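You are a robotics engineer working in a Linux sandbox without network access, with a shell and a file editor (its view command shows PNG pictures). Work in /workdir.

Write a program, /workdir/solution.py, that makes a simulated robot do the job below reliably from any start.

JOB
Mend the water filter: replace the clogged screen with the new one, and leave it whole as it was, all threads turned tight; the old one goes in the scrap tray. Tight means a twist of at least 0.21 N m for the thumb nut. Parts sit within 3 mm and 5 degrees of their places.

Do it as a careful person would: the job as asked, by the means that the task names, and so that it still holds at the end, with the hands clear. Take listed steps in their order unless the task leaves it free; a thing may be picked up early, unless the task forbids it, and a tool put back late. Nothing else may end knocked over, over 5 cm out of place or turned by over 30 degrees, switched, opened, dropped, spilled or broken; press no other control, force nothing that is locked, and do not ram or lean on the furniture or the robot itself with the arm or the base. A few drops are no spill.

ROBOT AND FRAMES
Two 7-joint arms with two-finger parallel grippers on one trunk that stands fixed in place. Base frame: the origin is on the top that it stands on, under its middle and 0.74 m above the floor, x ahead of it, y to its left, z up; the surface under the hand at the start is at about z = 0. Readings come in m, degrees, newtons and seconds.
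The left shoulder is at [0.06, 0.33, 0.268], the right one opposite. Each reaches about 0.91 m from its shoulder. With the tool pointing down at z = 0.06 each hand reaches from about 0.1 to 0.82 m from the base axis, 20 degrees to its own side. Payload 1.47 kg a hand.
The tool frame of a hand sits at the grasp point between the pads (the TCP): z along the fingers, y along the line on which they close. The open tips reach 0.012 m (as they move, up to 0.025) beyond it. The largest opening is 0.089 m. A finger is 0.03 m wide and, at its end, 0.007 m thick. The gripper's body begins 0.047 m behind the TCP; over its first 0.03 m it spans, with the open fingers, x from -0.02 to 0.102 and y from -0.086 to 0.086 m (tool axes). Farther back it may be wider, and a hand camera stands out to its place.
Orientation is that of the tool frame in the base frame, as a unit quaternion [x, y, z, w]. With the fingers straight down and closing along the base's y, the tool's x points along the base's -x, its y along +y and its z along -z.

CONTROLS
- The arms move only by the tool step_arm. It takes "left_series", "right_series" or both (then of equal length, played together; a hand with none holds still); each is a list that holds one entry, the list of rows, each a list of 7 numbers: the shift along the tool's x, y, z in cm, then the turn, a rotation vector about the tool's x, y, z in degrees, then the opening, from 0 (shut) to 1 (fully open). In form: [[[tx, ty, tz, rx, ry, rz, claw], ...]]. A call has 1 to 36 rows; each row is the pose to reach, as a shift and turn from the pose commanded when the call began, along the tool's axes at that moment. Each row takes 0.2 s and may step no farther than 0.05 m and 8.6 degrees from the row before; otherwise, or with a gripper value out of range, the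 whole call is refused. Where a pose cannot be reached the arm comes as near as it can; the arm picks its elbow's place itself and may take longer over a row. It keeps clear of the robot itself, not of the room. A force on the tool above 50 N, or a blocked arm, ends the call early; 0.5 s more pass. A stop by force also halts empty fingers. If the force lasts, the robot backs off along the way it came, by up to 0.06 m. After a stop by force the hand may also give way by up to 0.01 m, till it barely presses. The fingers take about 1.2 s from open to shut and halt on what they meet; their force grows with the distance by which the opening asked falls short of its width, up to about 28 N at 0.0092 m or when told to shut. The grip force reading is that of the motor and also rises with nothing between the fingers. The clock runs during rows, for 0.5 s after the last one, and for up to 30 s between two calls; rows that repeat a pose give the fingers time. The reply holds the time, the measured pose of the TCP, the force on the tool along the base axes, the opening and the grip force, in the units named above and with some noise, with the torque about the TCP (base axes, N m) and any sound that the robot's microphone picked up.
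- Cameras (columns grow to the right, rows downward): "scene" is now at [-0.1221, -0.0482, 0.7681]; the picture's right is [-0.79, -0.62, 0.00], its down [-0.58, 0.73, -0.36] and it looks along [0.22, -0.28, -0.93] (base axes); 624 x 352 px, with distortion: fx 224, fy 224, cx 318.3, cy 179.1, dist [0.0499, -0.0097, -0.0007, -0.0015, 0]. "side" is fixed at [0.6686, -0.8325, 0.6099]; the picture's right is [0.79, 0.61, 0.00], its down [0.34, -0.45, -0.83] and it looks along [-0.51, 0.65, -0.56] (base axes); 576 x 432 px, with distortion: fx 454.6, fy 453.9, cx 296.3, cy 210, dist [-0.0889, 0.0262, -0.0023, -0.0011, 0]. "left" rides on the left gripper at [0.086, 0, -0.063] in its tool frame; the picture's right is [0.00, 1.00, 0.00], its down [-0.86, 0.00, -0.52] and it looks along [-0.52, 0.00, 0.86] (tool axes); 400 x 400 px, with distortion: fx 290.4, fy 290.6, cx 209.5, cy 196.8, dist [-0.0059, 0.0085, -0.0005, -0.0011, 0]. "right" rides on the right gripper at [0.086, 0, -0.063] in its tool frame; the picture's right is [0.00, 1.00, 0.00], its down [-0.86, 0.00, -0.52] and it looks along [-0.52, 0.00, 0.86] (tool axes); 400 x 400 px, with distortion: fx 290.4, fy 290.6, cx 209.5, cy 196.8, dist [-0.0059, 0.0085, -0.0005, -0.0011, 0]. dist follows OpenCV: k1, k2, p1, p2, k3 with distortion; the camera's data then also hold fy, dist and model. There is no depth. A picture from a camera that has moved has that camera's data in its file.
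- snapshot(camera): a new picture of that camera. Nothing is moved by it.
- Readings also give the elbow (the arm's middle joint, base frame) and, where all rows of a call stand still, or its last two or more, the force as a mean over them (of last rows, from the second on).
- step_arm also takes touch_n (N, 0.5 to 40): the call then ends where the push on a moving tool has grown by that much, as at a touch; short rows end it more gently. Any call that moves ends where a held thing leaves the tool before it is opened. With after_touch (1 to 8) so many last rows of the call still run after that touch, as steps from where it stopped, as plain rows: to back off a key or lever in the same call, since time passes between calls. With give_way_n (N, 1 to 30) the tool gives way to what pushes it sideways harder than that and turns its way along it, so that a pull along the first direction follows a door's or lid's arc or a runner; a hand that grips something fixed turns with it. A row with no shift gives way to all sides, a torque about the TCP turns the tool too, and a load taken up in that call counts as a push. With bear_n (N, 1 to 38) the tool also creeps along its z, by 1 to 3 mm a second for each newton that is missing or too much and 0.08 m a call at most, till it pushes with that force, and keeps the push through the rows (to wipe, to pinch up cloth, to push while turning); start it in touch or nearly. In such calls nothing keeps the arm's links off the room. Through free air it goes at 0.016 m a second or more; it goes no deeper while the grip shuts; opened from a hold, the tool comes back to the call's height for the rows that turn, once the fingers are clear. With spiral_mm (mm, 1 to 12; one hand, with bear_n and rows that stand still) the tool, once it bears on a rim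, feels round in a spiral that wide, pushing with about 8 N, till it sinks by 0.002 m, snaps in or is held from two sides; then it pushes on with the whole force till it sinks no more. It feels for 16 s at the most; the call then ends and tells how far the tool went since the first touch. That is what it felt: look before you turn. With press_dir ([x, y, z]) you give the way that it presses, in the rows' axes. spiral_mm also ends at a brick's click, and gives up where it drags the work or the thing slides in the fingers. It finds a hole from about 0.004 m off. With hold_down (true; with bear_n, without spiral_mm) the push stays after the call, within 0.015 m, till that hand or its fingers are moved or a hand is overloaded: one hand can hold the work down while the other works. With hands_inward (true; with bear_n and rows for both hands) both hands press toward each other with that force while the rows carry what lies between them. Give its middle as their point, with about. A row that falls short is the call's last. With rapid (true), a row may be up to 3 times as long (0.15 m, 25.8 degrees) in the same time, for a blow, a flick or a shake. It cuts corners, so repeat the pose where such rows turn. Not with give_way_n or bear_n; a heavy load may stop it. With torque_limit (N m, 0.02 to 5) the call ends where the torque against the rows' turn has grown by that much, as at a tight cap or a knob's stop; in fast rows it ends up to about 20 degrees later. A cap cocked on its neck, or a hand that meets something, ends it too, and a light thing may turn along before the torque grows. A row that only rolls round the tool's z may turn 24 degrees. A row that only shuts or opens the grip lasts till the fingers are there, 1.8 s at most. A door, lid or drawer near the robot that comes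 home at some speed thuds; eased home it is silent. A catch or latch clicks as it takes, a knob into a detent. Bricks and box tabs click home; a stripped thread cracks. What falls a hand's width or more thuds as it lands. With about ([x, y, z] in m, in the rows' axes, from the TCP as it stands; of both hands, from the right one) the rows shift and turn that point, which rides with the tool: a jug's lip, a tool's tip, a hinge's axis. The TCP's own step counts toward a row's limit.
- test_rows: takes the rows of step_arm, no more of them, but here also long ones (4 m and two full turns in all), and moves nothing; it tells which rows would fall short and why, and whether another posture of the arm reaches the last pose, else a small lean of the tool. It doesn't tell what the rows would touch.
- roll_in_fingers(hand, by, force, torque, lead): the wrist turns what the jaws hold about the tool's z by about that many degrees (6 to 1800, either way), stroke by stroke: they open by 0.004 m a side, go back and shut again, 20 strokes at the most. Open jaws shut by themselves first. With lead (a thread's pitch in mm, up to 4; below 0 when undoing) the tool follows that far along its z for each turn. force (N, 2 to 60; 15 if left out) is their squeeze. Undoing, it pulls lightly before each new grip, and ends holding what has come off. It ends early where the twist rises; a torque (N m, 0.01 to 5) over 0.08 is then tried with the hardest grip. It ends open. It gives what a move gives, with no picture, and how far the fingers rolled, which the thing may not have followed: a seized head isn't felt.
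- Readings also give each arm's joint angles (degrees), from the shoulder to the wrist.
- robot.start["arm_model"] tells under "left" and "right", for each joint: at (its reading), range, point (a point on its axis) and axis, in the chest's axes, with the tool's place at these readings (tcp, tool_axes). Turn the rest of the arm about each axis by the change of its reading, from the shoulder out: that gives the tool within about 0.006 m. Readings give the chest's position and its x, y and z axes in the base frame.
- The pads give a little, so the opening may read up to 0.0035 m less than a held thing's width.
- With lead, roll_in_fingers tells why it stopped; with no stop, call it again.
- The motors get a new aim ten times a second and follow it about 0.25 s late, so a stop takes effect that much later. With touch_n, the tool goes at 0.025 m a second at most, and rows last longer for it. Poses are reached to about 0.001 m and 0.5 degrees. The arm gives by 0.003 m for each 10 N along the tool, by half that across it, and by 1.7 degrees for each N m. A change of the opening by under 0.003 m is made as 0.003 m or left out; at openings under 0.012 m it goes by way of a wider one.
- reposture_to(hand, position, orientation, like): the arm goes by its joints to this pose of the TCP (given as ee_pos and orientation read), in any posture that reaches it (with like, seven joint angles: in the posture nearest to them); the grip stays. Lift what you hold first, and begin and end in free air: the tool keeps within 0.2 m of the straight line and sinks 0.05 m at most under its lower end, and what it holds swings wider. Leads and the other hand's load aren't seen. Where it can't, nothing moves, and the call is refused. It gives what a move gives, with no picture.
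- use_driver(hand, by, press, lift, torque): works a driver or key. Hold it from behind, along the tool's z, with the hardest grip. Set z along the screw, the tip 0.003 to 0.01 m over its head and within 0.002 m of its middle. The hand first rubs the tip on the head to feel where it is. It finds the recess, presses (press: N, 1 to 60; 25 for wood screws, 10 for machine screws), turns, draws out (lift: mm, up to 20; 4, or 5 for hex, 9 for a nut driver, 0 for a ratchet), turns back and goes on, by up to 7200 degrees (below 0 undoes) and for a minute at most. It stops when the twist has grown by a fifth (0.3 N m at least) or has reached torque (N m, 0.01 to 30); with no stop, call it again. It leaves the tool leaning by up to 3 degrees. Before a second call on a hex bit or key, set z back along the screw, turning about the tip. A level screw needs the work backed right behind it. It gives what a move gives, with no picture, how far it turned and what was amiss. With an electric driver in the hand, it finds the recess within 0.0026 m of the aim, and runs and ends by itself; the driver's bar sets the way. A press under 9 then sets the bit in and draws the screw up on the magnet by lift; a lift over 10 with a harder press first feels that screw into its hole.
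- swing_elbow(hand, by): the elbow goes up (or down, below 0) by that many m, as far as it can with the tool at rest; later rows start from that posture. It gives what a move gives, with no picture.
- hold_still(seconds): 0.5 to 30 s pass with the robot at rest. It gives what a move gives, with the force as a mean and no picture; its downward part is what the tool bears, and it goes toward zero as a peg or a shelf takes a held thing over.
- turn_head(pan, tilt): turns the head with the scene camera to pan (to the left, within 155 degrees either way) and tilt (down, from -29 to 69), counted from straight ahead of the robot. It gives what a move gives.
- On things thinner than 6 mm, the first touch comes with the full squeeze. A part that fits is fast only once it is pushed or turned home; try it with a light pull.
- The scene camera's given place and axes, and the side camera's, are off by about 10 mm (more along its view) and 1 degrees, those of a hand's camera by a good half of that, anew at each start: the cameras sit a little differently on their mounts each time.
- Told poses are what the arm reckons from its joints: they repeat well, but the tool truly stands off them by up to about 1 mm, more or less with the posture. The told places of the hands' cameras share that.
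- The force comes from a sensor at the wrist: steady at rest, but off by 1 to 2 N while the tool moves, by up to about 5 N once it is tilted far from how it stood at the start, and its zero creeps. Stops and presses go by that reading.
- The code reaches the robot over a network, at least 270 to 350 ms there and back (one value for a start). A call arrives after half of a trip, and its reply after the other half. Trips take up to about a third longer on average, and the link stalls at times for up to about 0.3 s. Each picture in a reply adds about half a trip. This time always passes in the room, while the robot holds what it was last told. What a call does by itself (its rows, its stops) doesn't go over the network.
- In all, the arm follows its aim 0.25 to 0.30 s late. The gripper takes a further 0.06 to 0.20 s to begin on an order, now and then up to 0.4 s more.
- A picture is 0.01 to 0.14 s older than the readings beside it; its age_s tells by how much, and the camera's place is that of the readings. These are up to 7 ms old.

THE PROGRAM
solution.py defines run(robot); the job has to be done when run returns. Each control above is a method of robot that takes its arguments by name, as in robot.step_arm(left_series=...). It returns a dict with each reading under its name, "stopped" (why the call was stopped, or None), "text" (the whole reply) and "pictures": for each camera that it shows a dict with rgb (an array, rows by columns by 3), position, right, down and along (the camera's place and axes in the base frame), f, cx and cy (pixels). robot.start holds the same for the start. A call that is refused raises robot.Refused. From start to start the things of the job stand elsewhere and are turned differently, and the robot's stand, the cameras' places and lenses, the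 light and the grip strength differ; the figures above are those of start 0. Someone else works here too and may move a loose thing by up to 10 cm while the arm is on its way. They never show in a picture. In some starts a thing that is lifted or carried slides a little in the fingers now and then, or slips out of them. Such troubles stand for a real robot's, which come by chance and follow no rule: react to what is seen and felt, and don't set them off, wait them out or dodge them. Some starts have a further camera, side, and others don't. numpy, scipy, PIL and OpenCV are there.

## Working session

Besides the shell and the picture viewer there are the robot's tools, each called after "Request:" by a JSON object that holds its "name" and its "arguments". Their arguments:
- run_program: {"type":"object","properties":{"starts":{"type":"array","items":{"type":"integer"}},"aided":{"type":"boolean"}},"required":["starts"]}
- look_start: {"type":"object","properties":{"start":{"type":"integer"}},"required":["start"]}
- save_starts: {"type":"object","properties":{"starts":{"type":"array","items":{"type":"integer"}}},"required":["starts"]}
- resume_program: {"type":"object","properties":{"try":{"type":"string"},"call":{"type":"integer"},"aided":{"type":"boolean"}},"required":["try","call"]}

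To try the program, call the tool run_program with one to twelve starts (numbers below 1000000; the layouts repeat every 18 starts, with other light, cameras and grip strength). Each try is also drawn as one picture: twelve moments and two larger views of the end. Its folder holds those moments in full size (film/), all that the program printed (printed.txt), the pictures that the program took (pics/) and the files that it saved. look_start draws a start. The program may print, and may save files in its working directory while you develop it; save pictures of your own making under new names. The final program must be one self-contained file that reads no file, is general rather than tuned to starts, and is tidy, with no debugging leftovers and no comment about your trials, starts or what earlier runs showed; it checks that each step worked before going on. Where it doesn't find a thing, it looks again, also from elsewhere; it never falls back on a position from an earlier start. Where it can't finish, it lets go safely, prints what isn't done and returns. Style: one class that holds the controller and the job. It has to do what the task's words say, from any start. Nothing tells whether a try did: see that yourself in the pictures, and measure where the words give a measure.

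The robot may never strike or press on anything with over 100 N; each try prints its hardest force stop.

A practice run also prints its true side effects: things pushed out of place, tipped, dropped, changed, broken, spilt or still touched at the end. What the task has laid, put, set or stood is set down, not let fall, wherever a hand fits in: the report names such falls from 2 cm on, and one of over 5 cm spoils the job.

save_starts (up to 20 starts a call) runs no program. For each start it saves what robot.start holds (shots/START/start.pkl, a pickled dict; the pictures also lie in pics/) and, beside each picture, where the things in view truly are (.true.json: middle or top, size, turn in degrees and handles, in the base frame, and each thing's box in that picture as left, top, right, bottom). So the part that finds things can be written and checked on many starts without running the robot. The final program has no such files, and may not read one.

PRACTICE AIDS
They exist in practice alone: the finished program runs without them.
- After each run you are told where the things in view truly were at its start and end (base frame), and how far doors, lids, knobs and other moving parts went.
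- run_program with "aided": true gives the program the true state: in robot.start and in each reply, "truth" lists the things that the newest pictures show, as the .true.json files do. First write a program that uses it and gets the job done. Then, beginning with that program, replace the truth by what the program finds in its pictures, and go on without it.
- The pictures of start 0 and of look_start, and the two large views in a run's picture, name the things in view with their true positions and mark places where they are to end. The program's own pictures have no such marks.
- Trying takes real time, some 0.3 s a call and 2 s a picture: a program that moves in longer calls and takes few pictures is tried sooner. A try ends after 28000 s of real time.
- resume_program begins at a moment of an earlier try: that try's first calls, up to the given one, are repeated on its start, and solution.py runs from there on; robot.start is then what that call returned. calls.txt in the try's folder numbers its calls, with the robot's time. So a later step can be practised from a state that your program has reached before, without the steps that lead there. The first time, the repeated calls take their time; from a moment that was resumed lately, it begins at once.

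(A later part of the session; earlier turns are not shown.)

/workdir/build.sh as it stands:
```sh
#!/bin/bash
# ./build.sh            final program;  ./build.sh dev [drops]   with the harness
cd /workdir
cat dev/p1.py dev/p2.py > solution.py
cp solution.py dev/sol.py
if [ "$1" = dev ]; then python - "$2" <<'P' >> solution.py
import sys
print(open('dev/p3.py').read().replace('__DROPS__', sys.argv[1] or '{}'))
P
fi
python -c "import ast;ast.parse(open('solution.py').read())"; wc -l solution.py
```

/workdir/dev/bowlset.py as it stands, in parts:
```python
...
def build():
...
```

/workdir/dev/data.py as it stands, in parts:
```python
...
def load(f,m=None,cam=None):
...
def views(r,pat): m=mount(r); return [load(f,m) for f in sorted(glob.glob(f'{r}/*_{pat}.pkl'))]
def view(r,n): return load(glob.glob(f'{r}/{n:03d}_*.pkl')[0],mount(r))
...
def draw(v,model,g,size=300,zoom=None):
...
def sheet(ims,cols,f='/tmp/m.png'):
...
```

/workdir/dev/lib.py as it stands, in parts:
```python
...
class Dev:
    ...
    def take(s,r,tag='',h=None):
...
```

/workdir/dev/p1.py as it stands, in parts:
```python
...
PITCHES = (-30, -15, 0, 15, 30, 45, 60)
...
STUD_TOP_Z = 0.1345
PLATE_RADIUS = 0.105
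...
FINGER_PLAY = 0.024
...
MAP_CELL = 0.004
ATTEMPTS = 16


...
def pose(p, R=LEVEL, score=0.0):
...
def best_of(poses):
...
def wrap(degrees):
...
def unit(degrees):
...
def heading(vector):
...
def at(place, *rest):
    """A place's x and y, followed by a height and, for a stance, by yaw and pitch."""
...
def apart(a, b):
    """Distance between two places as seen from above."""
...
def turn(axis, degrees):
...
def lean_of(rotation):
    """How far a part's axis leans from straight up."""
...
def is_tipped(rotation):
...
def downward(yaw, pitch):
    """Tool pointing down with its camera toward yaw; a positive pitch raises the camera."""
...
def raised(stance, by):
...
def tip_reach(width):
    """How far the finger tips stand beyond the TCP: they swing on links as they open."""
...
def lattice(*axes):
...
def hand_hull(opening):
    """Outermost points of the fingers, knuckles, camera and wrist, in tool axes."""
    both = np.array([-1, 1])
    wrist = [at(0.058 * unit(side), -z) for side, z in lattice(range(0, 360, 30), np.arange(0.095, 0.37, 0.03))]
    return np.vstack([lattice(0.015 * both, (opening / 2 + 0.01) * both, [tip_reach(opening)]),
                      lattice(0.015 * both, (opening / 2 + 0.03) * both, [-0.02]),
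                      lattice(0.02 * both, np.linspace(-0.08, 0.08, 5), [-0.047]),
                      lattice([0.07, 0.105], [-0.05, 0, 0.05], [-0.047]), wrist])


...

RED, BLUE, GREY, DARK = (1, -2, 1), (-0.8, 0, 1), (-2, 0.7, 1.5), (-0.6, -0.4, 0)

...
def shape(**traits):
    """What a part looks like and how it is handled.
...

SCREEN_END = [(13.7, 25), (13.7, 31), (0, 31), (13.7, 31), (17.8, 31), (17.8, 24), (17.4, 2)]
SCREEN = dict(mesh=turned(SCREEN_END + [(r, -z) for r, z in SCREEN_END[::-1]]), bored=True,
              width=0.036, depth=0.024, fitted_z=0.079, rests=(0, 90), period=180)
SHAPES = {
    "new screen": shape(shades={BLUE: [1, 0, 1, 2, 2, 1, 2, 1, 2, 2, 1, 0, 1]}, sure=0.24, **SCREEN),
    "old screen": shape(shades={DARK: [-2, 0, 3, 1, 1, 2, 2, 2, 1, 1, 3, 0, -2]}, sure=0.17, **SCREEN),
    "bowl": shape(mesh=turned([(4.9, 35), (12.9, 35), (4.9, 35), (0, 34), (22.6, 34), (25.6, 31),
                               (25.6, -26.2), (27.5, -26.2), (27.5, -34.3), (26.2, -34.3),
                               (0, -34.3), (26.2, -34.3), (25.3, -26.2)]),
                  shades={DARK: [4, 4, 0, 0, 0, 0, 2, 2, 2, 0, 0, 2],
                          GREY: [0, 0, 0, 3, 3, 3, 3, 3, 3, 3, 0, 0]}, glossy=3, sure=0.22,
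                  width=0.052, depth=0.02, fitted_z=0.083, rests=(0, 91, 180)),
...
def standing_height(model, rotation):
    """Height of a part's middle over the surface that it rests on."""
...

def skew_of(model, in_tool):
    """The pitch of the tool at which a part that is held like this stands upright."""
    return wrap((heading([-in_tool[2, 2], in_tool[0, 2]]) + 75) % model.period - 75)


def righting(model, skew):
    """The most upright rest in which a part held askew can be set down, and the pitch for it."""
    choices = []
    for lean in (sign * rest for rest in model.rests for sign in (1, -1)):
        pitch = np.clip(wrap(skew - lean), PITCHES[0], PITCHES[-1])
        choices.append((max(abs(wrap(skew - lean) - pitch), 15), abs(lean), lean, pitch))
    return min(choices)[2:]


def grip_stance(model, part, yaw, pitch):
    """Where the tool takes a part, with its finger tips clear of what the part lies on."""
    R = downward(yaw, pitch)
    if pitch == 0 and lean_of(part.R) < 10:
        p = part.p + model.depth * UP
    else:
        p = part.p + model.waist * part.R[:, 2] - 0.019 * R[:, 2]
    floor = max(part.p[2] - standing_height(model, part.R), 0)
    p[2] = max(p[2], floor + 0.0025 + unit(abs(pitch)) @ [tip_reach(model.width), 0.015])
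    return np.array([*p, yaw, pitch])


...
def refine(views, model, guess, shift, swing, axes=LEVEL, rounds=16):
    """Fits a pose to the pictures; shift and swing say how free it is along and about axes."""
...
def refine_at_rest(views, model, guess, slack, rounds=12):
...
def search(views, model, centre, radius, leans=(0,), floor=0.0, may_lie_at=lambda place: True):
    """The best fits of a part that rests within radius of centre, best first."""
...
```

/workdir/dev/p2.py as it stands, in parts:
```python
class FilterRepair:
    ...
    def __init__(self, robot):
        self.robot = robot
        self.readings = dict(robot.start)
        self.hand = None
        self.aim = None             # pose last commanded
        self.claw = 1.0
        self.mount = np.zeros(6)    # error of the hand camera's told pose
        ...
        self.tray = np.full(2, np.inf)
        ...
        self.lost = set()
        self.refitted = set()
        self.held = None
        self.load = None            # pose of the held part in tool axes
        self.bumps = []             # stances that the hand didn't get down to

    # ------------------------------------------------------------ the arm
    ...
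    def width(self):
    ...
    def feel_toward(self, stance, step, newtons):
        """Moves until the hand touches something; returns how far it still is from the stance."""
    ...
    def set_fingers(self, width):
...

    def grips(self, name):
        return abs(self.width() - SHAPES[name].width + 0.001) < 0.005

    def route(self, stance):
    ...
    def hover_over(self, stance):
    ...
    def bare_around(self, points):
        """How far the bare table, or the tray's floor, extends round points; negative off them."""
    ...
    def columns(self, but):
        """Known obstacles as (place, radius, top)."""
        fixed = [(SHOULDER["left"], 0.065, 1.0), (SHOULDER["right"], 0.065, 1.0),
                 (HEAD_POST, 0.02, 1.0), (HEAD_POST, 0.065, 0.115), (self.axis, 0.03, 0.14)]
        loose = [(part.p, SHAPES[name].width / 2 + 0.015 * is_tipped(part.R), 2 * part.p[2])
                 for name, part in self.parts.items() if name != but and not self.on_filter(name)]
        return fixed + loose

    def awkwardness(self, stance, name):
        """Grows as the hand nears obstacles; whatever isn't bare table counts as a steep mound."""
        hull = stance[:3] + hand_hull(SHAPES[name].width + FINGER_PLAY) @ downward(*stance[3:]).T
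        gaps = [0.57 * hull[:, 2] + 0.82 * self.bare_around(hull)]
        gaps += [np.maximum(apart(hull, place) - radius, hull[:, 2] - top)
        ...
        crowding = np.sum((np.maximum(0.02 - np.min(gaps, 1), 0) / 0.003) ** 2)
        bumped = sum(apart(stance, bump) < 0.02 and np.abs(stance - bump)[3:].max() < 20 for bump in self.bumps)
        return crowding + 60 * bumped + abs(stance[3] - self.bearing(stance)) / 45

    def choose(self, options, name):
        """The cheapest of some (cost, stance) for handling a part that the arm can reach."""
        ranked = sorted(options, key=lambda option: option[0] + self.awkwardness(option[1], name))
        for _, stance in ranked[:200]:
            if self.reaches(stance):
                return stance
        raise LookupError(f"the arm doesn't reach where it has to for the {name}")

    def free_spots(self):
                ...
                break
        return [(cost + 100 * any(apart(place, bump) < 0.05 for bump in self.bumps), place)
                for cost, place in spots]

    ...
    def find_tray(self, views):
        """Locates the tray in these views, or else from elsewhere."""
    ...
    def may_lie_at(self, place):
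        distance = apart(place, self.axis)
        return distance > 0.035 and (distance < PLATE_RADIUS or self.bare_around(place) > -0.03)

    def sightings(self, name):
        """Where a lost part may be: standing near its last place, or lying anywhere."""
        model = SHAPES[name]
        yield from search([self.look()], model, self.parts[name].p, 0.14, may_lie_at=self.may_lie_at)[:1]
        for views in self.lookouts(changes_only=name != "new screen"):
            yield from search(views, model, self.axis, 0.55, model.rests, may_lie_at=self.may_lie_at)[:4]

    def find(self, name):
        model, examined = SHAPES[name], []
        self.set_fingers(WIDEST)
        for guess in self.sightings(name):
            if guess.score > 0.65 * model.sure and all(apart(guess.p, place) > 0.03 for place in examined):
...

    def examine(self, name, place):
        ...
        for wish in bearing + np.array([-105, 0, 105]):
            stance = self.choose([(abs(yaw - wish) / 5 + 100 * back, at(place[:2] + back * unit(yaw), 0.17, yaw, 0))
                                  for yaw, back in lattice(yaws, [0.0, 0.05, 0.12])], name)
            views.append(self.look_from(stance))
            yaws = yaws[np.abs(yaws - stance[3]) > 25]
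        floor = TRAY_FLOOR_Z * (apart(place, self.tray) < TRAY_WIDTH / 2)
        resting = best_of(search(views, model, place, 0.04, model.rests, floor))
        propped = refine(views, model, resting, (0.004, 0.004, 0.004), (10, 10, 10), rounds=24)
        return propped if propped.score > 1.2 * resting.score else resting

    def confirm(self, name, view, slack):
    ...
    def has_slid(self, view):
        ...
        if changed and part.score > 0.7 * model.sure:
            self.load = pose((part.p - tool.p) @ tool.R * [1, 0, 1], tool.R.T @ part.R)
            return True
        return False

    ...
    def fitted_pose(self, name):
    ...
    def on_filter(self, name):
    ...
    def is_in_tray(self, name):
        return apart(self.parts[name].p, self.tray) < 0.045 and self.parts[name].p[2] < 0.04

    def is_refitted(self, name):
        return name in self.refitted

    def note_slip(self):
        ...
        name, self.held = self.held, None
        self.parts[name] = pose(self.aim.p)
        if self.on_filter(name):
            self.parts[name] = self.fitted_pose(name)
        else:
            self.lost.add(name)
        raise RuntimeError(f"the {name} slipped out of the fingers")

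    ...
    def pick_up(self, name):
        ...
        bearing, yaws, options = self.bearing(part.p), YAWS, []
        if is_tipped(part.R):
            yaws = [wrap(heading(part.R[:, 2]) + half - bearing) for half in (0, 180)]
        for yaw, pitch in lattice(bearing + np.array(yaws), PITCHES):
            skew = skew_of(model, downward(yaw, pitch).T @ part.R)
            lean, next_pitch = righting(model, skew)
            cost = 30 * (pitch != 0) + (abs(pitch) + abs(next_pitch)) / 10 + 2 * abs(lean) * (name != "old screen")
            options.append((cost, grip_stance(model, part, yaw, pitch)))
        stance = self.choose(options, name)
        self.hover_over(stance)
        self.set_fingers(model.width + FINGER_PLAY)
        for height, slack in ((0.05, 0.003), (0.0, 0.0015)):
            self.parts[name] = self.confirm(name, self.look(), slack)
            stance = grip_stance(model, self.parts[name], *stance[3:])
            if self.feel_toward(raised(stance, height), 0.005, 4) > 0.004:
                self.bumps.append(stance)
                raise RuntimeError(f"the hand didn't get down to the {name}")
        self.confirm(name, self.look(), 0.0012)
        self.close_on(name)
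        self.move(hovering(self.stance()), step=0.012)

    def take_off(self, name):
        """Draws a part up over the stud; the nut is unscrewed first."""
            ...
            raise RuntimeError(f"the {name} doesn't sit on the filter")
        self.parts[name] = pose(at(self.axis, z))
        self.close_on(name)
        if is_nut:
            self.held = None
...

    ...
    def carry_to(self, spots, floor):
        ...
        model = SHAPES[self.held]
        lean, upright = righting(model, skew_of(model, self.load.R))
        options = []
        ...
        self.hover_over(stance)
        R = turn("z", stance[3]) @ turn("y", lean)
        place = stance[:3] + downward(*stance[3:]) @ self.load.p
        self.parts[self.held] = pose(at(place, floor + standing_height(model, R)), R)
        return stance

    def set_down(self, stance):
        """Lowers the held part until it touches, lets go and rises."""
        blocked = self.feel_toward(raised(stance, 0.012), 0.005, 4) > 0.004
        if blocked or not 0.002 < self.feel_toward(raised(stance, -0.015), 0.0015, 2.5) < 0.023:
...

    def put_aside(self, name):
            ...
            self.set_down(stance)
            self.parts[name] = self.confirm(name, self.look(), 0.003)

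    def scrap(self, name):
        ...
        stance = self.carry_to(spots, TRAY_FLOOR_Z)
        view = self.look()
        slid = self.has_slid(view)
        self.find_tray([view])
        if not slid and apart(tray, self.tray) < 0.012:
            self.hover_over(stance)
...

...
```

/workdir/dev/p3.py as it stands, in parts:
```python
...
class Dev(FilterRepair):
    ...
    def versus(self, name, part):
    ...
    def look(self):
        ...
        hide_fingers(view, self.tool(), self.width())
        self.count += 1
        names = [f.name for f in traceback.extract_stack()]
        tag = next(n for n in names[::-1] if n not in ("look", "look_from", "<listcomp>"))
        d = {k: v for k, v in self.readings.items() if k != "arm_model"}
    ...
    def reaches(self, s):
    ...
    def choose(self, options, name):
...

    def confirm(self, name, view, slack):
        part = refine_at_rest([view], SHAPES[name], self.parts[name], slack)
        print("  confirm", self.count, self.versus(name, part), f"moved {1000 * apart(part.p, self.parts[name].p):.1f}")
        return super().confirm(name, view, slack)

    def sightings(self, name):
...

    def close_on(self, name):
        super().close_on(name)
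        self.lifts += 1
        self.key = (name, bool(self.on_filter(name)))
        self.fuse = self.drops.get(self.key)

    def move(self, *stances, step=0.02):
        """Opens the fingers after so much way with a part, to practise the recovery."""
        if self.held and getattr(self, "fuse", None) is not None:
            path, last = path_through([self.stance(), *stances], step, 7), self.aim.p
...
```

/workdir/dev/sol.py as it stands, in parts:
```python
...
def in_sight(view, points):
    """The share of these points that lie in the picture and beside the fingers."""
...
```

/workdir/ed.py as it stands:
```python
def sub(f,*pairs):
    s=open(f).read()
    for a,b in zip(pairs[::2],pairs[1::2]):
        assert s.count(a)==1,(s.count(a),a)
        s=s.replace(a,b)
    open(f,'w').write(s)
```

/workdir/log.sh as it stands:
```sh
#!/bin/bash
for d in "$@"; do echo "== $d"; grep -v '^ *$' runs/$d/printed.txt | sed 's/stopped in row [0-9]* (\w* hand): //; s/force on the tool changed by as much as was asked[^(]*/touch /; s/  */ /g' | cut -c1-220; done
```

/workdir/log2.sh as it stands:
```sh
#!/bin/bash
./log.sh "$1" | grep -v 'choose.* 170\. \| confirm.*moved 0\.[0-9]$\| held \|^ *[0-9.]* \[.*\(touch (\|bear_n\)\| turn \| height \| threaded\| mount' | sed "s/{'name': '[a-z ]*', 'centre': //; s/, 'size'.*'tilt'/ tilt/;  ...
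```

View /tmp/m.png

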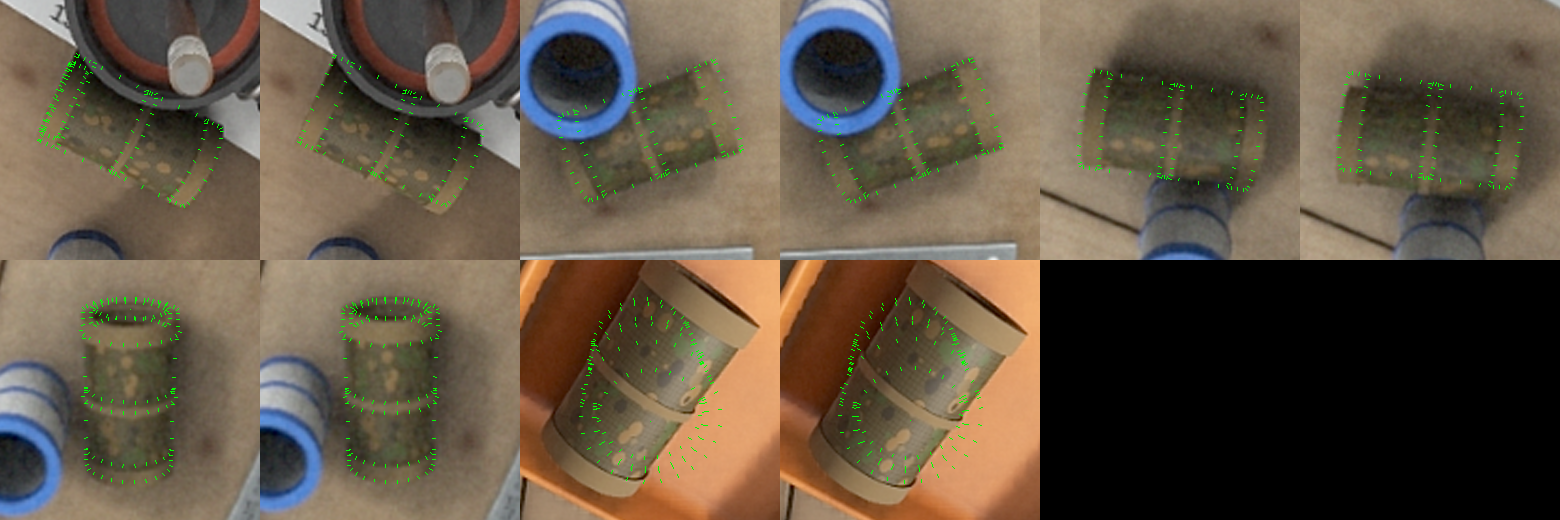

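```bash
cd /workdir && python - <<'E'
from ed import sub
sub('dev/p1.py',
'(-2, 0.7, 1.5)','(-2.5, 1.5, 1)',
'(17.8, 24), (17.4, 2)]','(17.8, 24), (17.4, 1.7)]',
'''shape(shades={DARK: [-2, 0, 3, 1, 1, 2, 2, 2, 1, 1, 3, 0, -2]}, sure=0.17, **SCREEN),''',
'''shape(shades={DARK: [-2, 0, 6, 1, 1, 4, 2, 4, 1, 1, 6, 0, -2],
                                GREY: [0, 0, 0, 0, 0, 4, 0, 4, 0, 0, 0, 0, 0]}, sure=0.22, **SCREEN),''',
'glossy=3, sure=0.22,','glossy=3, sure=0.23,',
'''    wrist = [at(0.058 * unit(side), -z) for side, z in lattice(range(0, 360, 30), np.arange(0.095, 0.37, 0.03))]
''','''    side, z = lattice(range(0, 360, 20), [-0.095, -0.115, -0.135, -0.16, -0.2, -0.25, -0.3, -0.36]).T
''',
'''                      lattice(0.02 * both, np.linspace(-0.08, 0.08, 5), [-0.047]),
                      lattice([0.07, 0.105], [-0.05, 0, 0.05], [-0.047]), wrist])
''','''                      lattice([-0.02, 0, 0.02], np.linspace(-0.08, 0.08, 9), [-0.047, -0.07]),
                      lattice([0.045, 0.065, 0.085, 0.105], np.linspace(-0.05, 0.05, 6), [-0.047, -0.07]),
                      np.column_stack([*0.058 * unit(side), z])])
''',
'''def skew_of(model, in_tool):
    """The pitch of the tool at which a part that is held like this stands upright."""
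    return''','''def is_endwise(in_tool):
    """Whether the fingers close on the ends of a part with this rotation in tool axes."""
    return abs(in_tool[1, 2]) > 0.8


def span_of(model, in_tool):
    return np.ptp(model.mesh[..., 2]) if is_endwise(in_tool) else model.width


def skew_of(model, in_tool):
    """The pitch of the tool at which a part that is held like this stands upright."""
    if is_endwise(in_tool):
        return 90
    return''',
'''    """The most upright rest in which a part held askew can be set down, and the pitch for it."""
''','''    """Cost, lean and tool's pitch of the most upright rest for a part that is held askew."""
''',
'''        choices.append((max(abs(wrap(skew - lean) - pitch), 15), abs(lean), lean, pitch))
    return min(choices)[2:]
''','''        choices.append((0.8 * abs(lean) + 0.2 * (wrap(skew - lean) - pitch) ** 2, abs(lean), pitch))
    return min(choices)
''',
'''    p[2] = max(p[2], floor + 0.0025 + unit(abs(pitch)) @ [tip_reach(model.width), 0.015])
''','''    tips = tip_reach(span_of(model, R.T @ part.R))
    p[2] = max(p[2], floor + 0.0025 + unit(abs(pitch)) @ [tips, 0.015])
''',
'ATTEMPTS = 16\n','TOO_AWKWARD = 150\nATTEMPTS = 16\n')
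sub('dev/p2.py',
'''        self.refitted = set()
''','''        self.placed = set()         # parts that the hand has set where they belong
''',
'''        self.bumps = []             # stances that the hand didn't get down to
''','''        self.tried = []             # stances that were of no use
''',
'''    def grips(self, name):
        return abs(self.width() - SHAPES[name].width + 0.001) < 0.005
''','''    def grips(self, name):
        return abs(self.width() - span_of(SHAPES[name], self.load.R) + 0.001) < 0.005
''',
'''(self.axis, 0.03, 0.14)]
        loose = [(part.p, SHAPES[name].width / 2 + 0.015 * is_tipped(part.R), 2 * part.p[2])
                 for name, part in self.parts.items() if name != but and not self.on_filter(name)]
''','''(self.axis, 0.035, 0.055),
                 (self.axis, 0.01, STUD_TOP_Z)]
        loose = [(part.p, SHAPES[name].width / 2 + 0.015 * is_tipped(part.R),
                  part.p[2] + standing_height(SHAPES[name], part.R))
                 for name, part in self.parts.items() if name != but and name not in self.lost]
''',
'''        hull = stance[:3] + hand_hull(SHAPES[name].width + FINGER_PLAY) @ downward(*stance[3:]).T
''','''        R = downward(*stance[3:])
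        span = span_of(SHAPES[name], self.load.R if self.held else R.T @ self.parts[name].R)
        hull = stance[:3] + hand_hull(span + FINGER_PLAY) @ R.T
''',
'''        bumped = sum(apart(stance, bump) < 0.02 and np.abs(stance - bump)[3:].max() < 20 for bump in self.bumps)
        return crowding + 60 * bumped + abs''','''        tried = sum(apart(stance, old) < 0.02 and np.abs(stance - old)[3:].max() < 20 for old in self.tried)
        return crowding + 40 * tried + abs''',
'''        """The cheapest of some (cost, stance) for handling a part that the arm can reach."""
        ranked = sorted(options, key=lambda option: option[0] + self.awkwardness(option[1], name))
        for _, stance in ranked[:200]:
            if self.reaches(stance):
                return stance
        raise LookupError(f"the arm doesn't reach where it has to for the {name}")
''','''        """The cheapest of some (cost, stance) for handling a part that the arm can take."""
        rated = [(cost, self.awkwardness(stance, name), stance) for cost, stance in options]
        for _, awkwardness, stance in sorted(rated, key=lambda option: option[0] + option[1])[:200]:
            if awkwardness < TOO_AWKWARD and self.reaches(stance):
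                return stance
        raise LookupError(f"the hand has no way to get at the {name}")
''',
'''any(apart(place, bump) < 0.05 for bump in self.bumps)''','''any(apart(place, old) < 0.05 for old in self.tried)''',
'''        distance = apart(place, self.axis)
        return distance > 0.035 and (distance < PLATE_RADIUS or self.bare_around(place) > -0.03)
''','''        """Whether a place is taken neither by the pipes nor by anything else that is known."""
        leeway = 0.014 if apart(place, self.axis) < PLATE_RADIUS else 0.03
        return self.bare_around(place) > -leeway and all(
            apart(place, other) > radius + 0.005 for other, radius, _ in self.columns(None))
''',
'''        """Where a lost part may be: standing near its last place, or lying anywhere."""
        model = SHAPES[name]
        yield from search([self.look()], model, self.parts[name].p, 0.14, may_lie_at=self.may_lie_at)[:1]
''','''        """Where a lost part may be: near its last place, or anywhere on the table."""
        model, last = SHAPES[name], self.parts[name].p
        yield from search([self.look()], model, last, 0.14, model.rests, may_lie_at=self.may_lie_at)[:1]
''',
'''            stance = self.choose([(abs(yaw - wish) / 5 + 100 * back, at(place[:2] + back * unit(yaw), 0.17, yaw, 0))
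                                  for yaw, back in lattice(yaws, [0.0, 0.05, 0.12])], name)
''','''            options = [(abs(yaw - wish) / 5 + 100 * back, at(place[:2] + back * unit(yaw), 0.17, yaw, 0))
                       for yaw, back in lattice(yaws, [0.0, 0.05, 0.12])]
            try:
                stance = self.choose(options, name)
            except LookupError:
                break
''',
'''        resting = best_of(search(views, model, place, 0.04, model.rests, floor))
        propped = refine(views, model, resting, (0.004, 0.004, 0.004), (10, 10, 10), rounds=24)
        return propped if propped.score > 1.2 * resting.score else resting
''','''        resting = best_of(search(views, model, place, 0.05, model.rests, floor, self.may_lie_at))
        if resting.score > 0:
            propped = refine(views, model, resting, (0.004, 0.004, 0.004), (10, 10, 10), rounds=24)
            if propped.score > 1.2 * resting.score and propped.p[2] > standing_height(model, propped.R) - 0.003:
                return propped
        return resting
''',
'''        return apart(self.parts[name].p, self.tray) < 0.045 and self.parts[name].p[2] < 0.04

    def is_refitted(self, name):
        return name in self.refitted
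''','''        part = self.parts[name]
        return name in self.placed and apart(part.p, self.tray) < 0.045 and part.p[2] < 0.04

    def is_placed(self, name):
        return name in self.placed
''',
'''        self.parts[name] = pose(self.aim.p)
        if self.on_filter(name):
            self.parts[name] = self.fitted_pose(name)
        else:
            self.lost.add(name)
''','''        if apart(self.aim.p, self.axis) < 0.035:
            self.parts[name] = self.fitted_pose(name)
        else:
            self.parts[name] = pose(self.aim.p)
            self.lost.add(name)
''',
'''    def close_on(self, name):
        self.set_fingers(0)
        if not self.grips(name):
            self.lost.add(name)
            raise RuntimeError(f"the fingers missed the {name}")
        tool, part = self.tool(), self.parts[name]
        skew = skew_of(SHAPES[name], tool.R.T @ part.R)
        self.held, self.load = name, pose((part.p - tool.p) @ tool.R * [1, 0, 1], turn("y", 180 - skew))
''','''    def close_on(self, name, part):
        self.set_fingers(0)
        self.load = in_fingers(self.tool(), part)
        self.placed.discard(name)
        if not self.grips(name):
            self.lost.add(name)
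            raise RuntimeError(f"the fingers missed the {name}")
        self.held = name
''',
'''            self.load = pose((part.p - tool.p) @ tool.R * [1, 0, 1], tool.R.T @ part.R)
''','''            self.load = in_fingers(tool, part)
''',
'''        if is_tipped(part.R):
            yaws = [wrap(heading(part.R[:, 2]) + half - bearing) for half in (0, 180)]
        for yaw, pitch in lattice(bearing + np.array(yaws), PITCHES):
            skew = skew_of(model, downward(yaw, pitch).T @ part.R)
            lean, next_pitch = righting(model, skew)
            cost = 30 * (pitch != 0) + (abs(pitch) + abs(next_pitch)) / 10 + 2 * abs(lean) * (name != "old screen")
            options.append((cost, grip_stance(model, part, yaw, pitch)))
        stance = self.choose(options, name)
        self.hover_over(stance)
        self.set_fingers(model.width + FINGER_PLAY)
        for height, slack in ((0.05, 0.003), (0.0, 0.0015)):
            self.parts[name] = self.confirm(name, self.look(), slack)
            stance = grip_stance(model, self.parts[name], *stance[3:])
            if self.feel_toward(raised(stance, height), 0.005, 4) > 0.004:
                self.bumps.append(stance)
                raise RuntimeError(f"the hand didn't get down to the {name}")
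        self.confirm(name, self.look(), 0.0012)
        self.close_on(name)
''','''        if is_tipped(part.R):
            sides = range(0, 360, 90 if abs(lean_of(part.R) - 90) < 10 else 180)
            yaws = [wrap(heading(part.R[:, 2]) + side - bearing) for side in sides]
        for yaw, pitch in lattice(bearing + np.array(yaws), PITCHES):
            cost, _, next_pitch = righting(model, skew_of(model, downward(yaw, pitch).T @ part.R))
            cost = cost * (name != "old screen") + 30 * (pitch != 0) + (abs(pitch) + abs(next_pitch)) / 10
            options.append((cost, grip_stance(model, part, yaw, pitch)))
        stance = self.choose(options, name)
        self.hover_over(stance)
        self.set_fingers(span_of(model, self.aim.R.T @ part.R) + FINGER_PLAY)
        for height, slack in ((0.05, 0.003), (0.0, 0.0015)):
            part = self.confirm(name, part, slack)
            stance = grip_stance(model, part, *stance[3:])
            if self.feel_toward(raised(stance, height), 0.003, 4) > 0.004:
                self.tried.append(stance)
                raise RuntimeError(f"the hand didn't get down to the {name}")
        self.confirm(name, part, 0.0012)
        self.close_on(name, part)
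        if is_tipped(part.R):
            self.tried.append(stance)
''',
'''        self.parts[name] = pose(at(self.axis, z))
        self.close_on(name)
''','''        self.close_on(name, pose(at(self.axis, z)))
''',
'''    def confirm(self, name, view, slack):
        """Checks that a part lies where it is thought to, and locates it anew."""
        model, expected = SHAPES[name], self.parts[name]
        part = refine_at_rest([view], model, expected, slack)
''','''    def confirm(self, name, expected, slack):
        """Checks that a part lies where it is thought to, and locates it anew."""
        model = SHAPES[name]
        part = refine_at_rest([self.look()], model, expected, slack)
''',
'lean, upright = righting(','_, lean, upright = righting(',
'''        R = turn("z", stance[3]) @ turn("y", lean)
        place = stance[:3] + downward(*stance[3:]) @ self.load.p
''','''        tool = downward(*stance[3:])
        place, R = stance[:3] + tool @ self.load.p, turn("z", heading(tool @ self.load.R[:, 2])) @ turn("y", lean)
''',
'''raised(stance, 0.012), 0.005, 4)''','''raised(stance, 0.012), 0.004, 4)''',
'''            self.bumps.append(stance)
            raise RuntimeError(f"the {self.held}''','''            self.tried.append(stance)
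            raise RuntimeError(f"the {self.held}''',
'''self.confirm(name, self.look(), 0.003)''','''self.confirm(name, self.parts[name], 0.003)''',
'''            view = self.look()
            self.parts[name] = self.confirm(name, view, 0.003)
            self.find_tray([view])
''','''            self.placed.add(name)
            self.parts[name] = self.confirm(name, self.parts[name], 0.003)
            self.find_tray([self.look()])
''')
s=open('dev/p2.py').read().replace('self.refitted','self.placed').replace('is_refitted','is_placed'); open('dev/p2.py','w').write(s)
sub('dev/p1.py','''def is_endwise(''','''def in_fingers(tool, part):
    """A part's pose in tool axes, once the fingers have centred it."""
    return pose((part.p - tool.p) @ tool.R * [1, 0, 1], tool.R.T @ part.R)


def is_endwise(''')
sub('dev/p3.py','''    def confirm(self, name, view, slack):
        part = refine_at_rest([view], SHAPES[name], self.parts[name], slack)
        print("  confirm", self.count, self.versus(name, part), f"moved {1000 * apart(part.p, self.parts[name].p):.1f}")
        return super().confirm(name, view, slack)
''','''    def confirm(self, name, expected, slack):
        try:
            return super().confirm(name, expected, slack)
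        finally:
            part = refine_at_rest([self.last], SHAPES[name], expected, slack)
            print("  confirm", self.count, self.versus(name, part), f"moved {1000 * apart(part.p, expected.p):.1f}")
''','''        self.count += 1
''','''        self.count += 1
        self.last = view
''','''    def close_on(self, name):
        super().close_on(name)''','''    def close_on(self, name, part):
        super().close_on(name, part)''','''("look", "look_from", "<listcomp>")''','''("look", "look_from", "<listcomp>", "confirm")''')
E
grep -n "bumps" dev/p2.py; ./build.sh dev 'lambda rng: {("nut", bool(rng.integers(2))): rng.uniform(0.03,0.3), ("bowl", bool(rng.integers(2))): rng.uniform(0.03,0.3), ("old screen", True): rng.uniform(0.05,0.27), ("new screen", False): rng.uniform(0.03,0.3)}'
```

```text
1346 solution.py
```

```bash
cd /workdir && python - <<'E'
from ed import sub
sub('dev/p1.py','''    """A part's pose in tool axes, once the fingers have centred it."""
    return pose((part.p - tool.p) @ tool.R * [1, 0, 1], tool.R.T @ part.R)
''','''    """A part's pose in tool axes, once the fingers have centred it and turned it square."""
    R = tool.R.T @ part.R
    square = turn("x", -90 * np.sign(R[1, 2])) if is_endwise(R) else turn("y", heading([R[2, 2], R[0, 2]]))
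    return pose((part.p - tool.p) @ tool.R * [1, 0, 1], square)
''')
sub('dev/p2.py','> radius + 0.005 for','> radius for','''        model, examined = SHAPES[name], []
''','''        model, examined = SHAPES[name], []
        self.lost.add(name)
''')
E
cat > drops.sh <<'E'
#!/bin/bash
./build.sh dev 'lambda rng: {("nut", bool(rng.integers(2))): rng.uniform(0.03,0.3), ("bowl", bool(rng.integers(2))): rng.uniform(0.03,0.3), ("old screen", True): rng.uniform(0.05,0.27), ("new screen", False): rng.uniform(0.03,0.3)}'
E
chmod +x drops.sh; ./drops.sh
```

```text
1349 solution.py
```

Request:
{"name": "run_program", "arguments": {"starts": [1,8,17,12,3,4], "aided": true}}

```text
start 1: the program ran to its end; ended at 2016 s after 590 calls; force stops 0; side effects: none; picture: runs/020_start1/film.png
truly, at the start (base frame, m): new screen middle [0.082, 0.121, 0.031], turned -163.0 degrees; filter bowl middle [0.205, 0.165, 0.083], turned -90.0 degrees; thumb nut middle [0.205, 0.165, 0.128], turned -90.0 degrees; clogged screen middle [0.205, 0.165, 0.079], turned -90.0 degrees; scrap tray top [0.177, -0.018, 0.004], turned -82.0 degrees; leaflet middle [0.486, 0.127, 0.133], turned -79.0 degrees; scrap tray middle [0.177, -0.018, 0.015], turned -82.0 degrees
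truly, at the end (base frame, m): new screen middle [0.206, 0.165, 0.079], turned -56.0 degrees; filter bowl middle [0.279, 0.113, 0.026], turned 147.0 degrees; thumb nut middle [0.32, 0.103, 0.01], turned 166.0 degrees; clogged screen middle [0.179, -0.022, 0.022], turned 19.0 degrees; scrap tray top [0.177, -0.018, 0.004], turned -82.0 degrees; leaflet middle [0.486, 0.127, 0.133], turned -79.0 degrees; scrap tray middle [0.177, -0.018, 0.015], turned -82.0 degrees

start 8: the program ran to its end; ended at 1734 s after 755 calls; force stops 0; side effects: none; picture: runs/020_start8/film.png
truly, at the start (base frame, m): new screen middle [0.087, 0.029, 0.031], turned 9.0 degrees; filter bowl middle [0.205, 0.065, 0.083], turned -90.0 degrees; thumb nut middle [0.205, 0.065, 0.128], turned -90.0 degrees; clogged screen middle [0.205, 0.065, 0.079], turned -90.0 degrees; scrap tray top [0.153, -0.113, 0.004], turned -65.0 degrees; leaflet middle [0.522, -0.048, 0.133], turned -109.0 degrees; scrap tray middle [0.153, -0.113, 0.015], turned -65.0 degrees
truly, at the end (base frame, m): new screen middle [0.087, 0.029, 0.031], turned 9.0 degrees; filter bowl middle [0.223, 0.058, 0.125], turned -95.0 degrees; thumb nut middle [0.288, 0.166, 0.01], turned 155.0 degrees; clogged screen middle [0.201, 0.066, 0.081], turned -92.0 degrees; scrap tray top [0.153, -0.113, 0.004], turned -65.0 degrees; leaflet middle [0.522, -0.048, 0.133], turned -109.0 degrees; scrap tray middle [0.153, -0.113, 0.015], turned -65.0 degrees

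start 17: the program ran to its end; ended at 2112 s after 667 calls; force stops 0; side effects: filter clogged was dropped, not set down; picture: runs/020_start17/film.png
truly, at the start (base frame, m): new screen middle [0.064, 0.089, 0.031], turned -166.0 degrees; filter bowl middle [0.205, 0.065, 0.083], turned -90.0 degrees; thumb nut middle [0.205, 0.065, 0.128], turned -90.0 degrees; clogged screen middle [0.205, 0.065, 0.079], turned -90.0 degrees; scrap tray top [0.146, -0.096, 0.004], turned -113.0 degrees; leaflet middle [0.526, 0.147, 0.133], turned -82.0 degrees
truly, at the end (base frame, m):

start 12: the program ran to its end; ended at 1026 s after 286 calls; force stops 0; side effects: filter nut on the floor; picture: runs/020_start12/film.png
truly, at the start (base frame, m): new screen middle [0.35, -0.129, 0.031], turned 33.0 degrees; filter bowl middle [0.24, -0.163, 0.083], turned -45.0 degrees; thumb nut middle [0.24, -0.163, 0.128], turned -45.0 degrees; clogged screen middle [0.24, -0.163, 0.079], turned -45.0 degrees; scrap tray top [0.301, -0.323, 0.004], turned -67.0 degrees; leaflet middle [0.485, 0.045, 0.133], turned -53.0 degrees; scrap tray middle [0.301, -0.323, 0.015], turned -67.0 degrees
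truly, at the end (base frame, m): new screen middle [0.241, -0.163, 0.079], turned 129.0 degrees; filter bowl middle [0.241, -0.162, 0.083], turned -168.0 degrees; thumb nut middle [1.21, -1.095, -0.723], turned -77.0 degrees; clogged screen middle [0.302, -0.324, 0.022], turned 1.0 degrees; scrap tray top [0.302, -0.323, 0.004], turned -70.0 degrees; scrap tray middle [0.302, -0.323, 0.015], turned -70.0 degrees

start 3: the program ran to its end; ended at 1628 s after 588 calls; force stops 0; side effects: filter bowl on the floor; picture: runs/020_start3/film.png
truly, at the start (base frame, m): new screen middle [0.181, 0.216, 0.031], turned 137.0 degrees; filter bowl middle [0.205, 0.065, 0.083], turned -90.0 degrees; thumb nut middle [0.205, 0.065, 0.128], turned -90.0 degrees; clogged screen middle [0.205, 0.065, 0.079], turned -90.0 degrees; scrap tray top [0.233, -0.144, 0.004], turned -55.0 degrees; leaflet middle [0.54, 0.099, 0.133], turned -79.0 degrees
truly, at the end (base frame, m): new screen middle [0.205, 0.065, 0.079], turned 102.0 degrees; filter bowl middle [0.437, 1.101, -0.713], turned 54.0 degrees; thumb nut middle [0.315, 0.004, 0.01], turned 173.0 degrees; clogged screen middle [0.233, -0.148, 0.035], turned -99.0 degrees; scrap tray top [0.233, -0.144, 0.004], turned -55.0 degrees; scrap tray middle [0.233, -0.144, 0.015], turned -55.0 degrees; leaflet middle [0.54, 0.099, 0.133], turned -79.0 degrees

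start 4: the program ran to its end; ended at 1551 s after 1074 calls; force stops 0; side effects: none; picture: runs/020_start4/film.png
truly, at the start (base frame, m): new screen middle [0.091, -0.066, 0.031], turned -67.0 degrees; filter bowl middle [0.24, -0.163, 0.083], turned -45.0 degrees; thumb nut middle [0.24, -0.163, 0.128], turned -45.0 degrees; clogged screen middle [0.24, -0.163, 0.079], turned -45.0 degrees; scrap tray top [0.443, -0.311, 0.004], turned -32.0 degrees; leaflet middle [0.462, 0.018, 0.133], turned -38.0 degrees; scrap tray middle [0.443, -0.311, 0.015], turned -32.0 degrees
truly, at the end (base frame, m): new screen middle [0.091, -0.066, 0.031], turned -67.0 degrees; filter bowl middle [0.417, -0.097, 0.04], turned -72.0 degrees; thumb nut middle [0.318, -0.014, 0.017], turned 83.0 degrees; clogged screen middle [0.24, -0.163, 0.079], turned -45.0 degrees; scrap tray top [0.443, -0.311, 0.004], turned -32.0 degrees
```

```bash
cd /workdir && for s in 1 8 17 12 3 4; do ./log2.sh 020_start$s | grep '==\|DROP\|Stopping\|Error\|Done: tigh' | cut -c1-90; done;  ./log.sh 020_start1 | sed -n '/DROP bowl/,$p' | grep -v 'sighting\|170\. ' | cut -c1-150 | head -40
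```

```text
== 020_start1
 DROP old screen [0.33, 0.162, 0.018] tilt: 90
 DROP new screen [0.139, 0.168, 0.031] tilt: 0
 DROP bowl [0.279, 0.113, 0.026] tilt: 91
Stopping: too many attempts failed. Not done: fit the bowl, tighten the nut.
== 020_start8
 DROP nut [0.288, 0.166, 0.01] tilt: 180
 DROP bowl [0.224, 0.058, 0.126] tilt: 43
Stopping: the bowl wasn't found. Not done: take the bowl off, scrap the old screen, fit th
== 020_start17
 DROP nut [0.29, 0.017, 0.193] tilt: 13
 DROP old screen [0.205, 0.065, 0.079] tilt: 0
 DROP new screen [0.064, 0.089, 0.031] tilt: 0
 DROP bowl [0.205, 0.065, 0.083] tilt: 0
Stopping: too many attempts failed. Not done: tighten the nut.
== 020_start12
 DROP old screen [0.318, -0.318, 0.022] tilt: 90
 DROP new screen [0.241, -0.162, 0.079] tilt: 0
 DROP bowl [0.468, -0.17, 0.027] tilt: 91
 DROP nut [1.098, -0.607, -0.723] tilt: 90
Stopping: the nut wasn't found. Not done: tighten the nut.
== 020_start3
 DROP old screen [0.205, 0.065, 0.079] tilt: 0
 DROP new screen [0.293, 0.256, 0.018] tilt: 90
 DROP bowl [0.415, 0.962, -0.698] tilt: 147
Stopping: the bowl wasn't found. Not done: fit the bowl, tighten the nut.
== 020_start4
 DROP nut [0.318, -0.014, 0.017] tilt: 90
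 DROP bowl [0.417, -0.097, 0.04] tilt: 132
Stopping: the bowl wasn't found. Not done: take the bowl off, scrap the old screen, fit th
 DROP bowl {'name': 'filter bowl', 'centre': [0.279, 0.113, 0.026], 'size': [0.055, 0.055, 0.07], 'yaw': 147.0, 'tilt': 91, 'foot_top_z': [-0.01, 0.06
Trying again: the bowl slipped out of the fingers.
 examine 46 bowl at [282.8 2.6 27.3] lean 91 az 1 score 0.12 | err [ 3.8 -110.4 1.3] tilt 91
 examine 52 bowl at [279.3 113.3 27.3] lean 91 az 60 score 0.25 | err [0.3 0.3 1.3] tilt 91
 choose bowl [279.3 113.3 46.3 -29.8 0. ] rel 15 cost 73 awk 0 tests 1
 confirm 53 bowl at [281.7 112.1 27.3] lean 91 az 60 score 0.23 | err [ 2.7 -0.9 1.3] tilt 91 moved 2.7
 confirm 54 bowl at [282.2 112.3 27.3] lean 91 az 57 score 0.17 | err [ 3.2 -0.7 1.3] tilt 91 moved 0.6
Trying again: the bowl isn't where it was.
 examine 58 bowl at [279.2 113.2 27.3] lean 91 az 60 score 0.25 | err [0.2 0.2 1.3] tilt 91
 choose bowl [279.2 113.2 46.3 -29.7 0. ] rel 15 cost 73 awk 0 tests 1
 confirm 59 bowl at [281.6 112.1 27.3] lean 91 az 60 score 0.23 | err [ 2.6 -0.9 1.3] tilt 91 moved 2.7
 confirm 60 bowl at [282.3 112.9 27.3] lean 91 az 57 score 0.17 | err [ 3.3 -0.1 1.3] tilt 91 moved 1.0
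Trying again: the bowl isn't where it was.
 examine 64 bowl at [279.1 113.2 27.3] lean 91 az 60 score 0.25 | err [0.1 0.2 1.3] tilt 91
 choose bowl [279.1 113.2 46.3 -29.8 0. ] rel 15 cost 73 awk 0 tests 1
 confirm 65 bowl at [281.8 111.7 27.3] lean 91 az 60 score 0.22 | err [ 2.8 -1.3 1.3] tilt 91 moved 3.1
 confirm 66 bowl at [281.9 113.3 27.3] lean 91 az 57 score 0.18 | err [2.9 0.3 1.3] tilt 91 moved 1.6
 confirm 67 bowl at [281.7 114.1 27.3] lean 91 az 55 score 0.13 | err [2.7 1.1 1.3] tilt 91 moved 0.8
Trying again: the bowl isn't where it was.
 examine 71 bowl at [279.2 113.2 27.3] lean 91 az 60 score 0.25 | err [0.2 0.2 1.3] tilt 91
 choose bowl [279.2 113.2 46.3 -29.7 0. ] rel 15 cost 73 awk 0 tests 1
 confirm 72 bowl at [281.6 112.1 27.3] lean 91 az 59 score 0.23 | err [ 2.6 -0.9 1.3] tilt 91 moved 2.6
 confirm 73 bowl at [282.5 113. 27.3] lean 91 az 57 score 0.17 | err [3.5 0. 1.3] tilt 91 moved 1.3
 confirm 74 bowl at [281. 111.5 27.3] lean 91 az 69 score 0.15 | err [ 2. -1.5 1.3] tilt 91 moved 2.1
Trying again: the bowl isn't where it was.
 examine 78 bowl at [279.2 113.3 27.3] lean 91 az 60 score 0.26 | err [0.2 0.3 1.3] tilt 91
 choose bowl [279.2 113.3 46.3 -29.8 0. ] rel 15 cost 73 awk 0 tests 1
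 confirm 79 bowl at [281.5 112.2 27.3] lean 91 az 59 score 0.23 | err [ 2.5 -0.8 1.3] tilt 91 moved 2.6
 confirm 80 bowl at [282.5 113.1 27.3] lean 91 az 57 score 0.18 | err [3.5 0.1 1.3] tilt 91 moved 1.4
 confirm 81 bowl at [281.7 114.2 27.3] lean 91 az 56 score 0.14 | err [2.7 1.2 1.3] tilt 91 moved 1.3
Trying again: the bowl isn't where it was.
 examine 85 bowl at [282.8 3.9 27.3] lean 91 az 1 score 0.12 | err [ 3.8 -109.1 1.3] tilt 91
 examine 91 bowl at [279.2 113.4 27.3] lean 91 az 60 score 0.25 | err [0.2 0.4 1.3] tilt 91
 choose bowl [279.2 113.4 46.3 -30.1 0. ] rel 15 cost 73 awk 0 tests 1
 confirm 92 bowl at [282.1 111.6 27.3] lean 91 az 60 score 0.23 | err [ 3.1 -1.4 1.3] tilt 91 moved 3.4
 confirm 93 bowl at [282.7 113. 27.3] lean 91 az 56 score 0.17 | err [3.7 0. 1.3] tilt 91 moved 1.5
Trying again: the bowl isn't where it was.
 examine 97 bowl at [279.2 113.3 27.3] lean 91 az 60 score 0.25 | err [0.2 0.3 1.3] tilt 91
 choose bowl [279.2 113.3 46.3 -29.8 0. ] rel 15 cost 73 awk 0 tests 1
 confirm 98 bowl at [281.6 112.6 27.3] lean 91 az 59 score 0.22 | err [ 2.6 -0.4 1.3] tilt 91 moved 2.5
```

```bash
cd /workdir && ./log.sh 020_start17 | sed -n '/fit the bowl/,$p' | grep -v 'sighting\|170\. \|moved [01]\.' | cut -c1-150 | head -42; cat > /tmp/a.py <<'E'
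import sys; sys.path.insert(0,'dev')
from data import *
ims=[]
for r,ns in (('runs/020_start1',(52,53,54,67)),):
  for n in ns:
    v=view(r,n); ims.append(draw(v,SHAPES['bowl'],pose([0.2792,0.1132,0.0273],turn('z',60)@turn('y',91)),400))
for r in ('runs/020_start8','runs/020_start4'):
    vs=[v for v in views(r,'*') if v.d['T']['filter bowl']['tilt']>20]
    c=np.array(vs[-1].d['T']['filter bowl']['centre'])
    vs=[v for v in vs if in_sight(v,c+SHAPES['bowl'].mesh)>0.9]
    vs.sort(key=lambda v:np.linalg.norm(v.p-c))
    for v in vs[:2]: ims.append(v.rgb.astype(np.uint8)[:,:,::-1].copy()); print(v.f)
sheet(ims,4)
E
python /tmp/a.py
```

```text
Done: fit the bowl.
 choose nut [ 262.1 -179.7 31. -68.4 -30. ] rel -0 cost 111 awk 0 tests 1
 held 88 nut [ 1.8 -0. 23. ] 150 -> [ 1.8 -0. 23. ] 150 | true [73. 62.4 15.8] tilt 13 pitch 0
 choose nut [313.6 145.3 26.3 -83.8 60. ] rel -48 cost 4 awk 1 tests 1
 held 89 nut [ 1.8 -0. 23. ] 150 -> [ 1.8 -0. 23. ] 150 | true [ 47.2 36.8 116.3] tilt 13 pitch 60
 1192.9 [313.9 144.9 26.2 -83.8 60. ] F [1.3, -0.8, -0.1] w 0.0324 ['touch_n'] the touch ([0.29, 0.017, 0.193], 13)
 choose nut [317.3 120.6 35.4 6. 0. ] rel 45 cost 40 awk 1 tests 1
 held 94 nut [-0.7 -0. 19.4] 90 -> [-0.7 -0. 19.4] 90 | true [73.9 62.1 16.7] tilt 13 pitch -0
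 choose nut [335.6 78. 29.8 -88.9 46. ] rel -46 cost 4 awk 1 tests 1
 SLID 95 nut [-0.7 -0. 19.4] 90 -> [-5.8 -0. 23.5] 90 | true [29.5 46.6 55.2] tilt 13 pitch 46
 held 96 nut [-5.8 -0. 23.5] 90 -> [-5.8 -0. 23.5] 90 | true [73.3 62. 16.7] tilt 13 pitch 0
 choose nut [335.6 77.4 36.4 -88.9 46. ] rel -46 cost 4 awk 1 tests 1
 held 97 nut [-5.8 -0. 23.5] 90 -> [-5.8 -0. 23.5] 90 | true [29.4 46.2 54.6] tilt 13 pitch 46
 1273.4 [335.8 77.6 30.7 -88.9 46. ] F [0.9, -0.8, 0.0] w 0.0196 ['touch_n'] the touch ([0.29, 0.017, 0.193], 13)
 confirm 98 nut at [333.2 62.3 14.1] lean 44 az -176 score 0.31 | err [ 43.2 45.3 -178.9] tilt 13 moved 3.4
 choose nut [330.9 62.2 35.5 4.2 0. ] rel 49 cost 35 awk 1 tests 1
 confirm 99 nut at [336.2 62.8 14.1] lean 44 az -179 score 0.49 | err [ 46.2 45.8 -178.9] tilt 13 moved 3.0
Trying again: the nut isn't where it was.
 examine 104 nut at [337.1 62.8 16.4] lean 90 az -179 score 0.52 | err [ 47.1 45.8 -176.6] tilt 13
 choose nut [333.8 62.7 35.4 -88.8 0. ] rel -45 cost 40 awk 1 tests 1
 held 108 nut [ 0.1 -0. 18.6] 90 -> [ 0.1 -0. 18.6] 90 | true [73.3 62.2 16.4] tilt 13 pitch -0
 choose nut [ 320.9 17. 28.7 -111.8 46. ] rel -62 cost 4 awk 1 tests 1
 held 109 nut [ 0.1 -0. 18.6] 90 -> [ 0.1 -0. 18.6] 90 | true [-4.7 28.6 20.8] tilt 13 pitch 46
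 1398.9 [ 320.5 16.9 28. -111.8 46. ] F [0.5, -0.8, 0.2] w 0.0196 ['touch_n'] the touch ([0.29, 0.017, 0.193], 13)
 confirm 110 nut at [319.3 20.3 14.1] lean 44 az 148 score 0.30 | err [ 29.3 3.3 -178.9] tilt 13 moved 16.2
Trying again: the nut isn't where it was.
 examine 114 nut at [323.1 19.4 16.4] lean 90 az 159 score 0.50 | err [ 33.1 2.4 -176.6] tilt 13
 choose nut [ 320. 20.6 35.4 -111. 0. ] rel -61 cost 40 awk 3 tests 1
 confirm 117 nut at [324.6 21.8 16.4] lean 90 az 158 score 0.49 | err [ 34.6 4.8 -176.6] tilt 13 moved 2.5
 held 118 nut [-0.6 -0. 19.3] 90 -> [-0.6 -0. 19.3] 90 | true [73.5 61.9 16.7] tilt 13 pitch -0
 choose nut [314.4 137.9 29.7 -83.8 46. ] rel -47 cost 104 awk 1 tests 1
 held 119 nut [-0.6 -0. 19.3] 90 -> [-0.6 -0. 19.3] 90 | true [70.1 36.7 96. ] tilt 13 pitch 46
 1499.0 [314. 137.1 29.4 -83.8 46. ] F [0.3, -1.3, -0.7] w 0.0196 ['touch_n'] the touch ([0.29, 0.017, 0.193], 13)
 confirm 120 nut at [313.7 114.3 14.1] lean 44 az -175 score 0.31 | err [ 23.7 97.3 -178.9] tilt 13 moved 10.5
Trying again: the nut isn't where it was.
 examine 124 nut at [316.9 115.4 16.4] lean 90 az -174 score 0.51 | err [ 26.9 98.4 -176.6] tilt 13
 choose nut [313.6 115.1 35.4 -83.9 0. ] rel -44 cost 40 awk 9 tests 1
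 held 128 nut [ 0.2 -0. 19.5] 90 -> [ 0.2 -0. 19.5] 90 | true [74.6 62.6 16. ] tilt 13 pitch -0
 choose nut [314.4 138.6 29.3 -83.8 46. ] rel -47 cost 104 awk 1 tests 1
 SLID 129 nut [ 0.2 -0. 19.5] 90 -> [-2.5 -0. 25.8] 90 | true [70. 37.2 96.9] tilt 13 pitch 46
 SLID 130 nut [-2.5 -0. 25.8] 90 -> [ 0.4 -0. 18.7] 90 | true [72.5 62.1 16.8] tilt 13 pitch -0
 choose nut [314.4 138.2 28.5 -83.8 46. ] rel -47 cost 104 awk 1 tests 1
runs/020_start8/015_examine.pkl
runs/020_start8/014_examine.pkl
runs/020_start4/022_examine.pkl
runs/020_start4/050_examine.pkl
```

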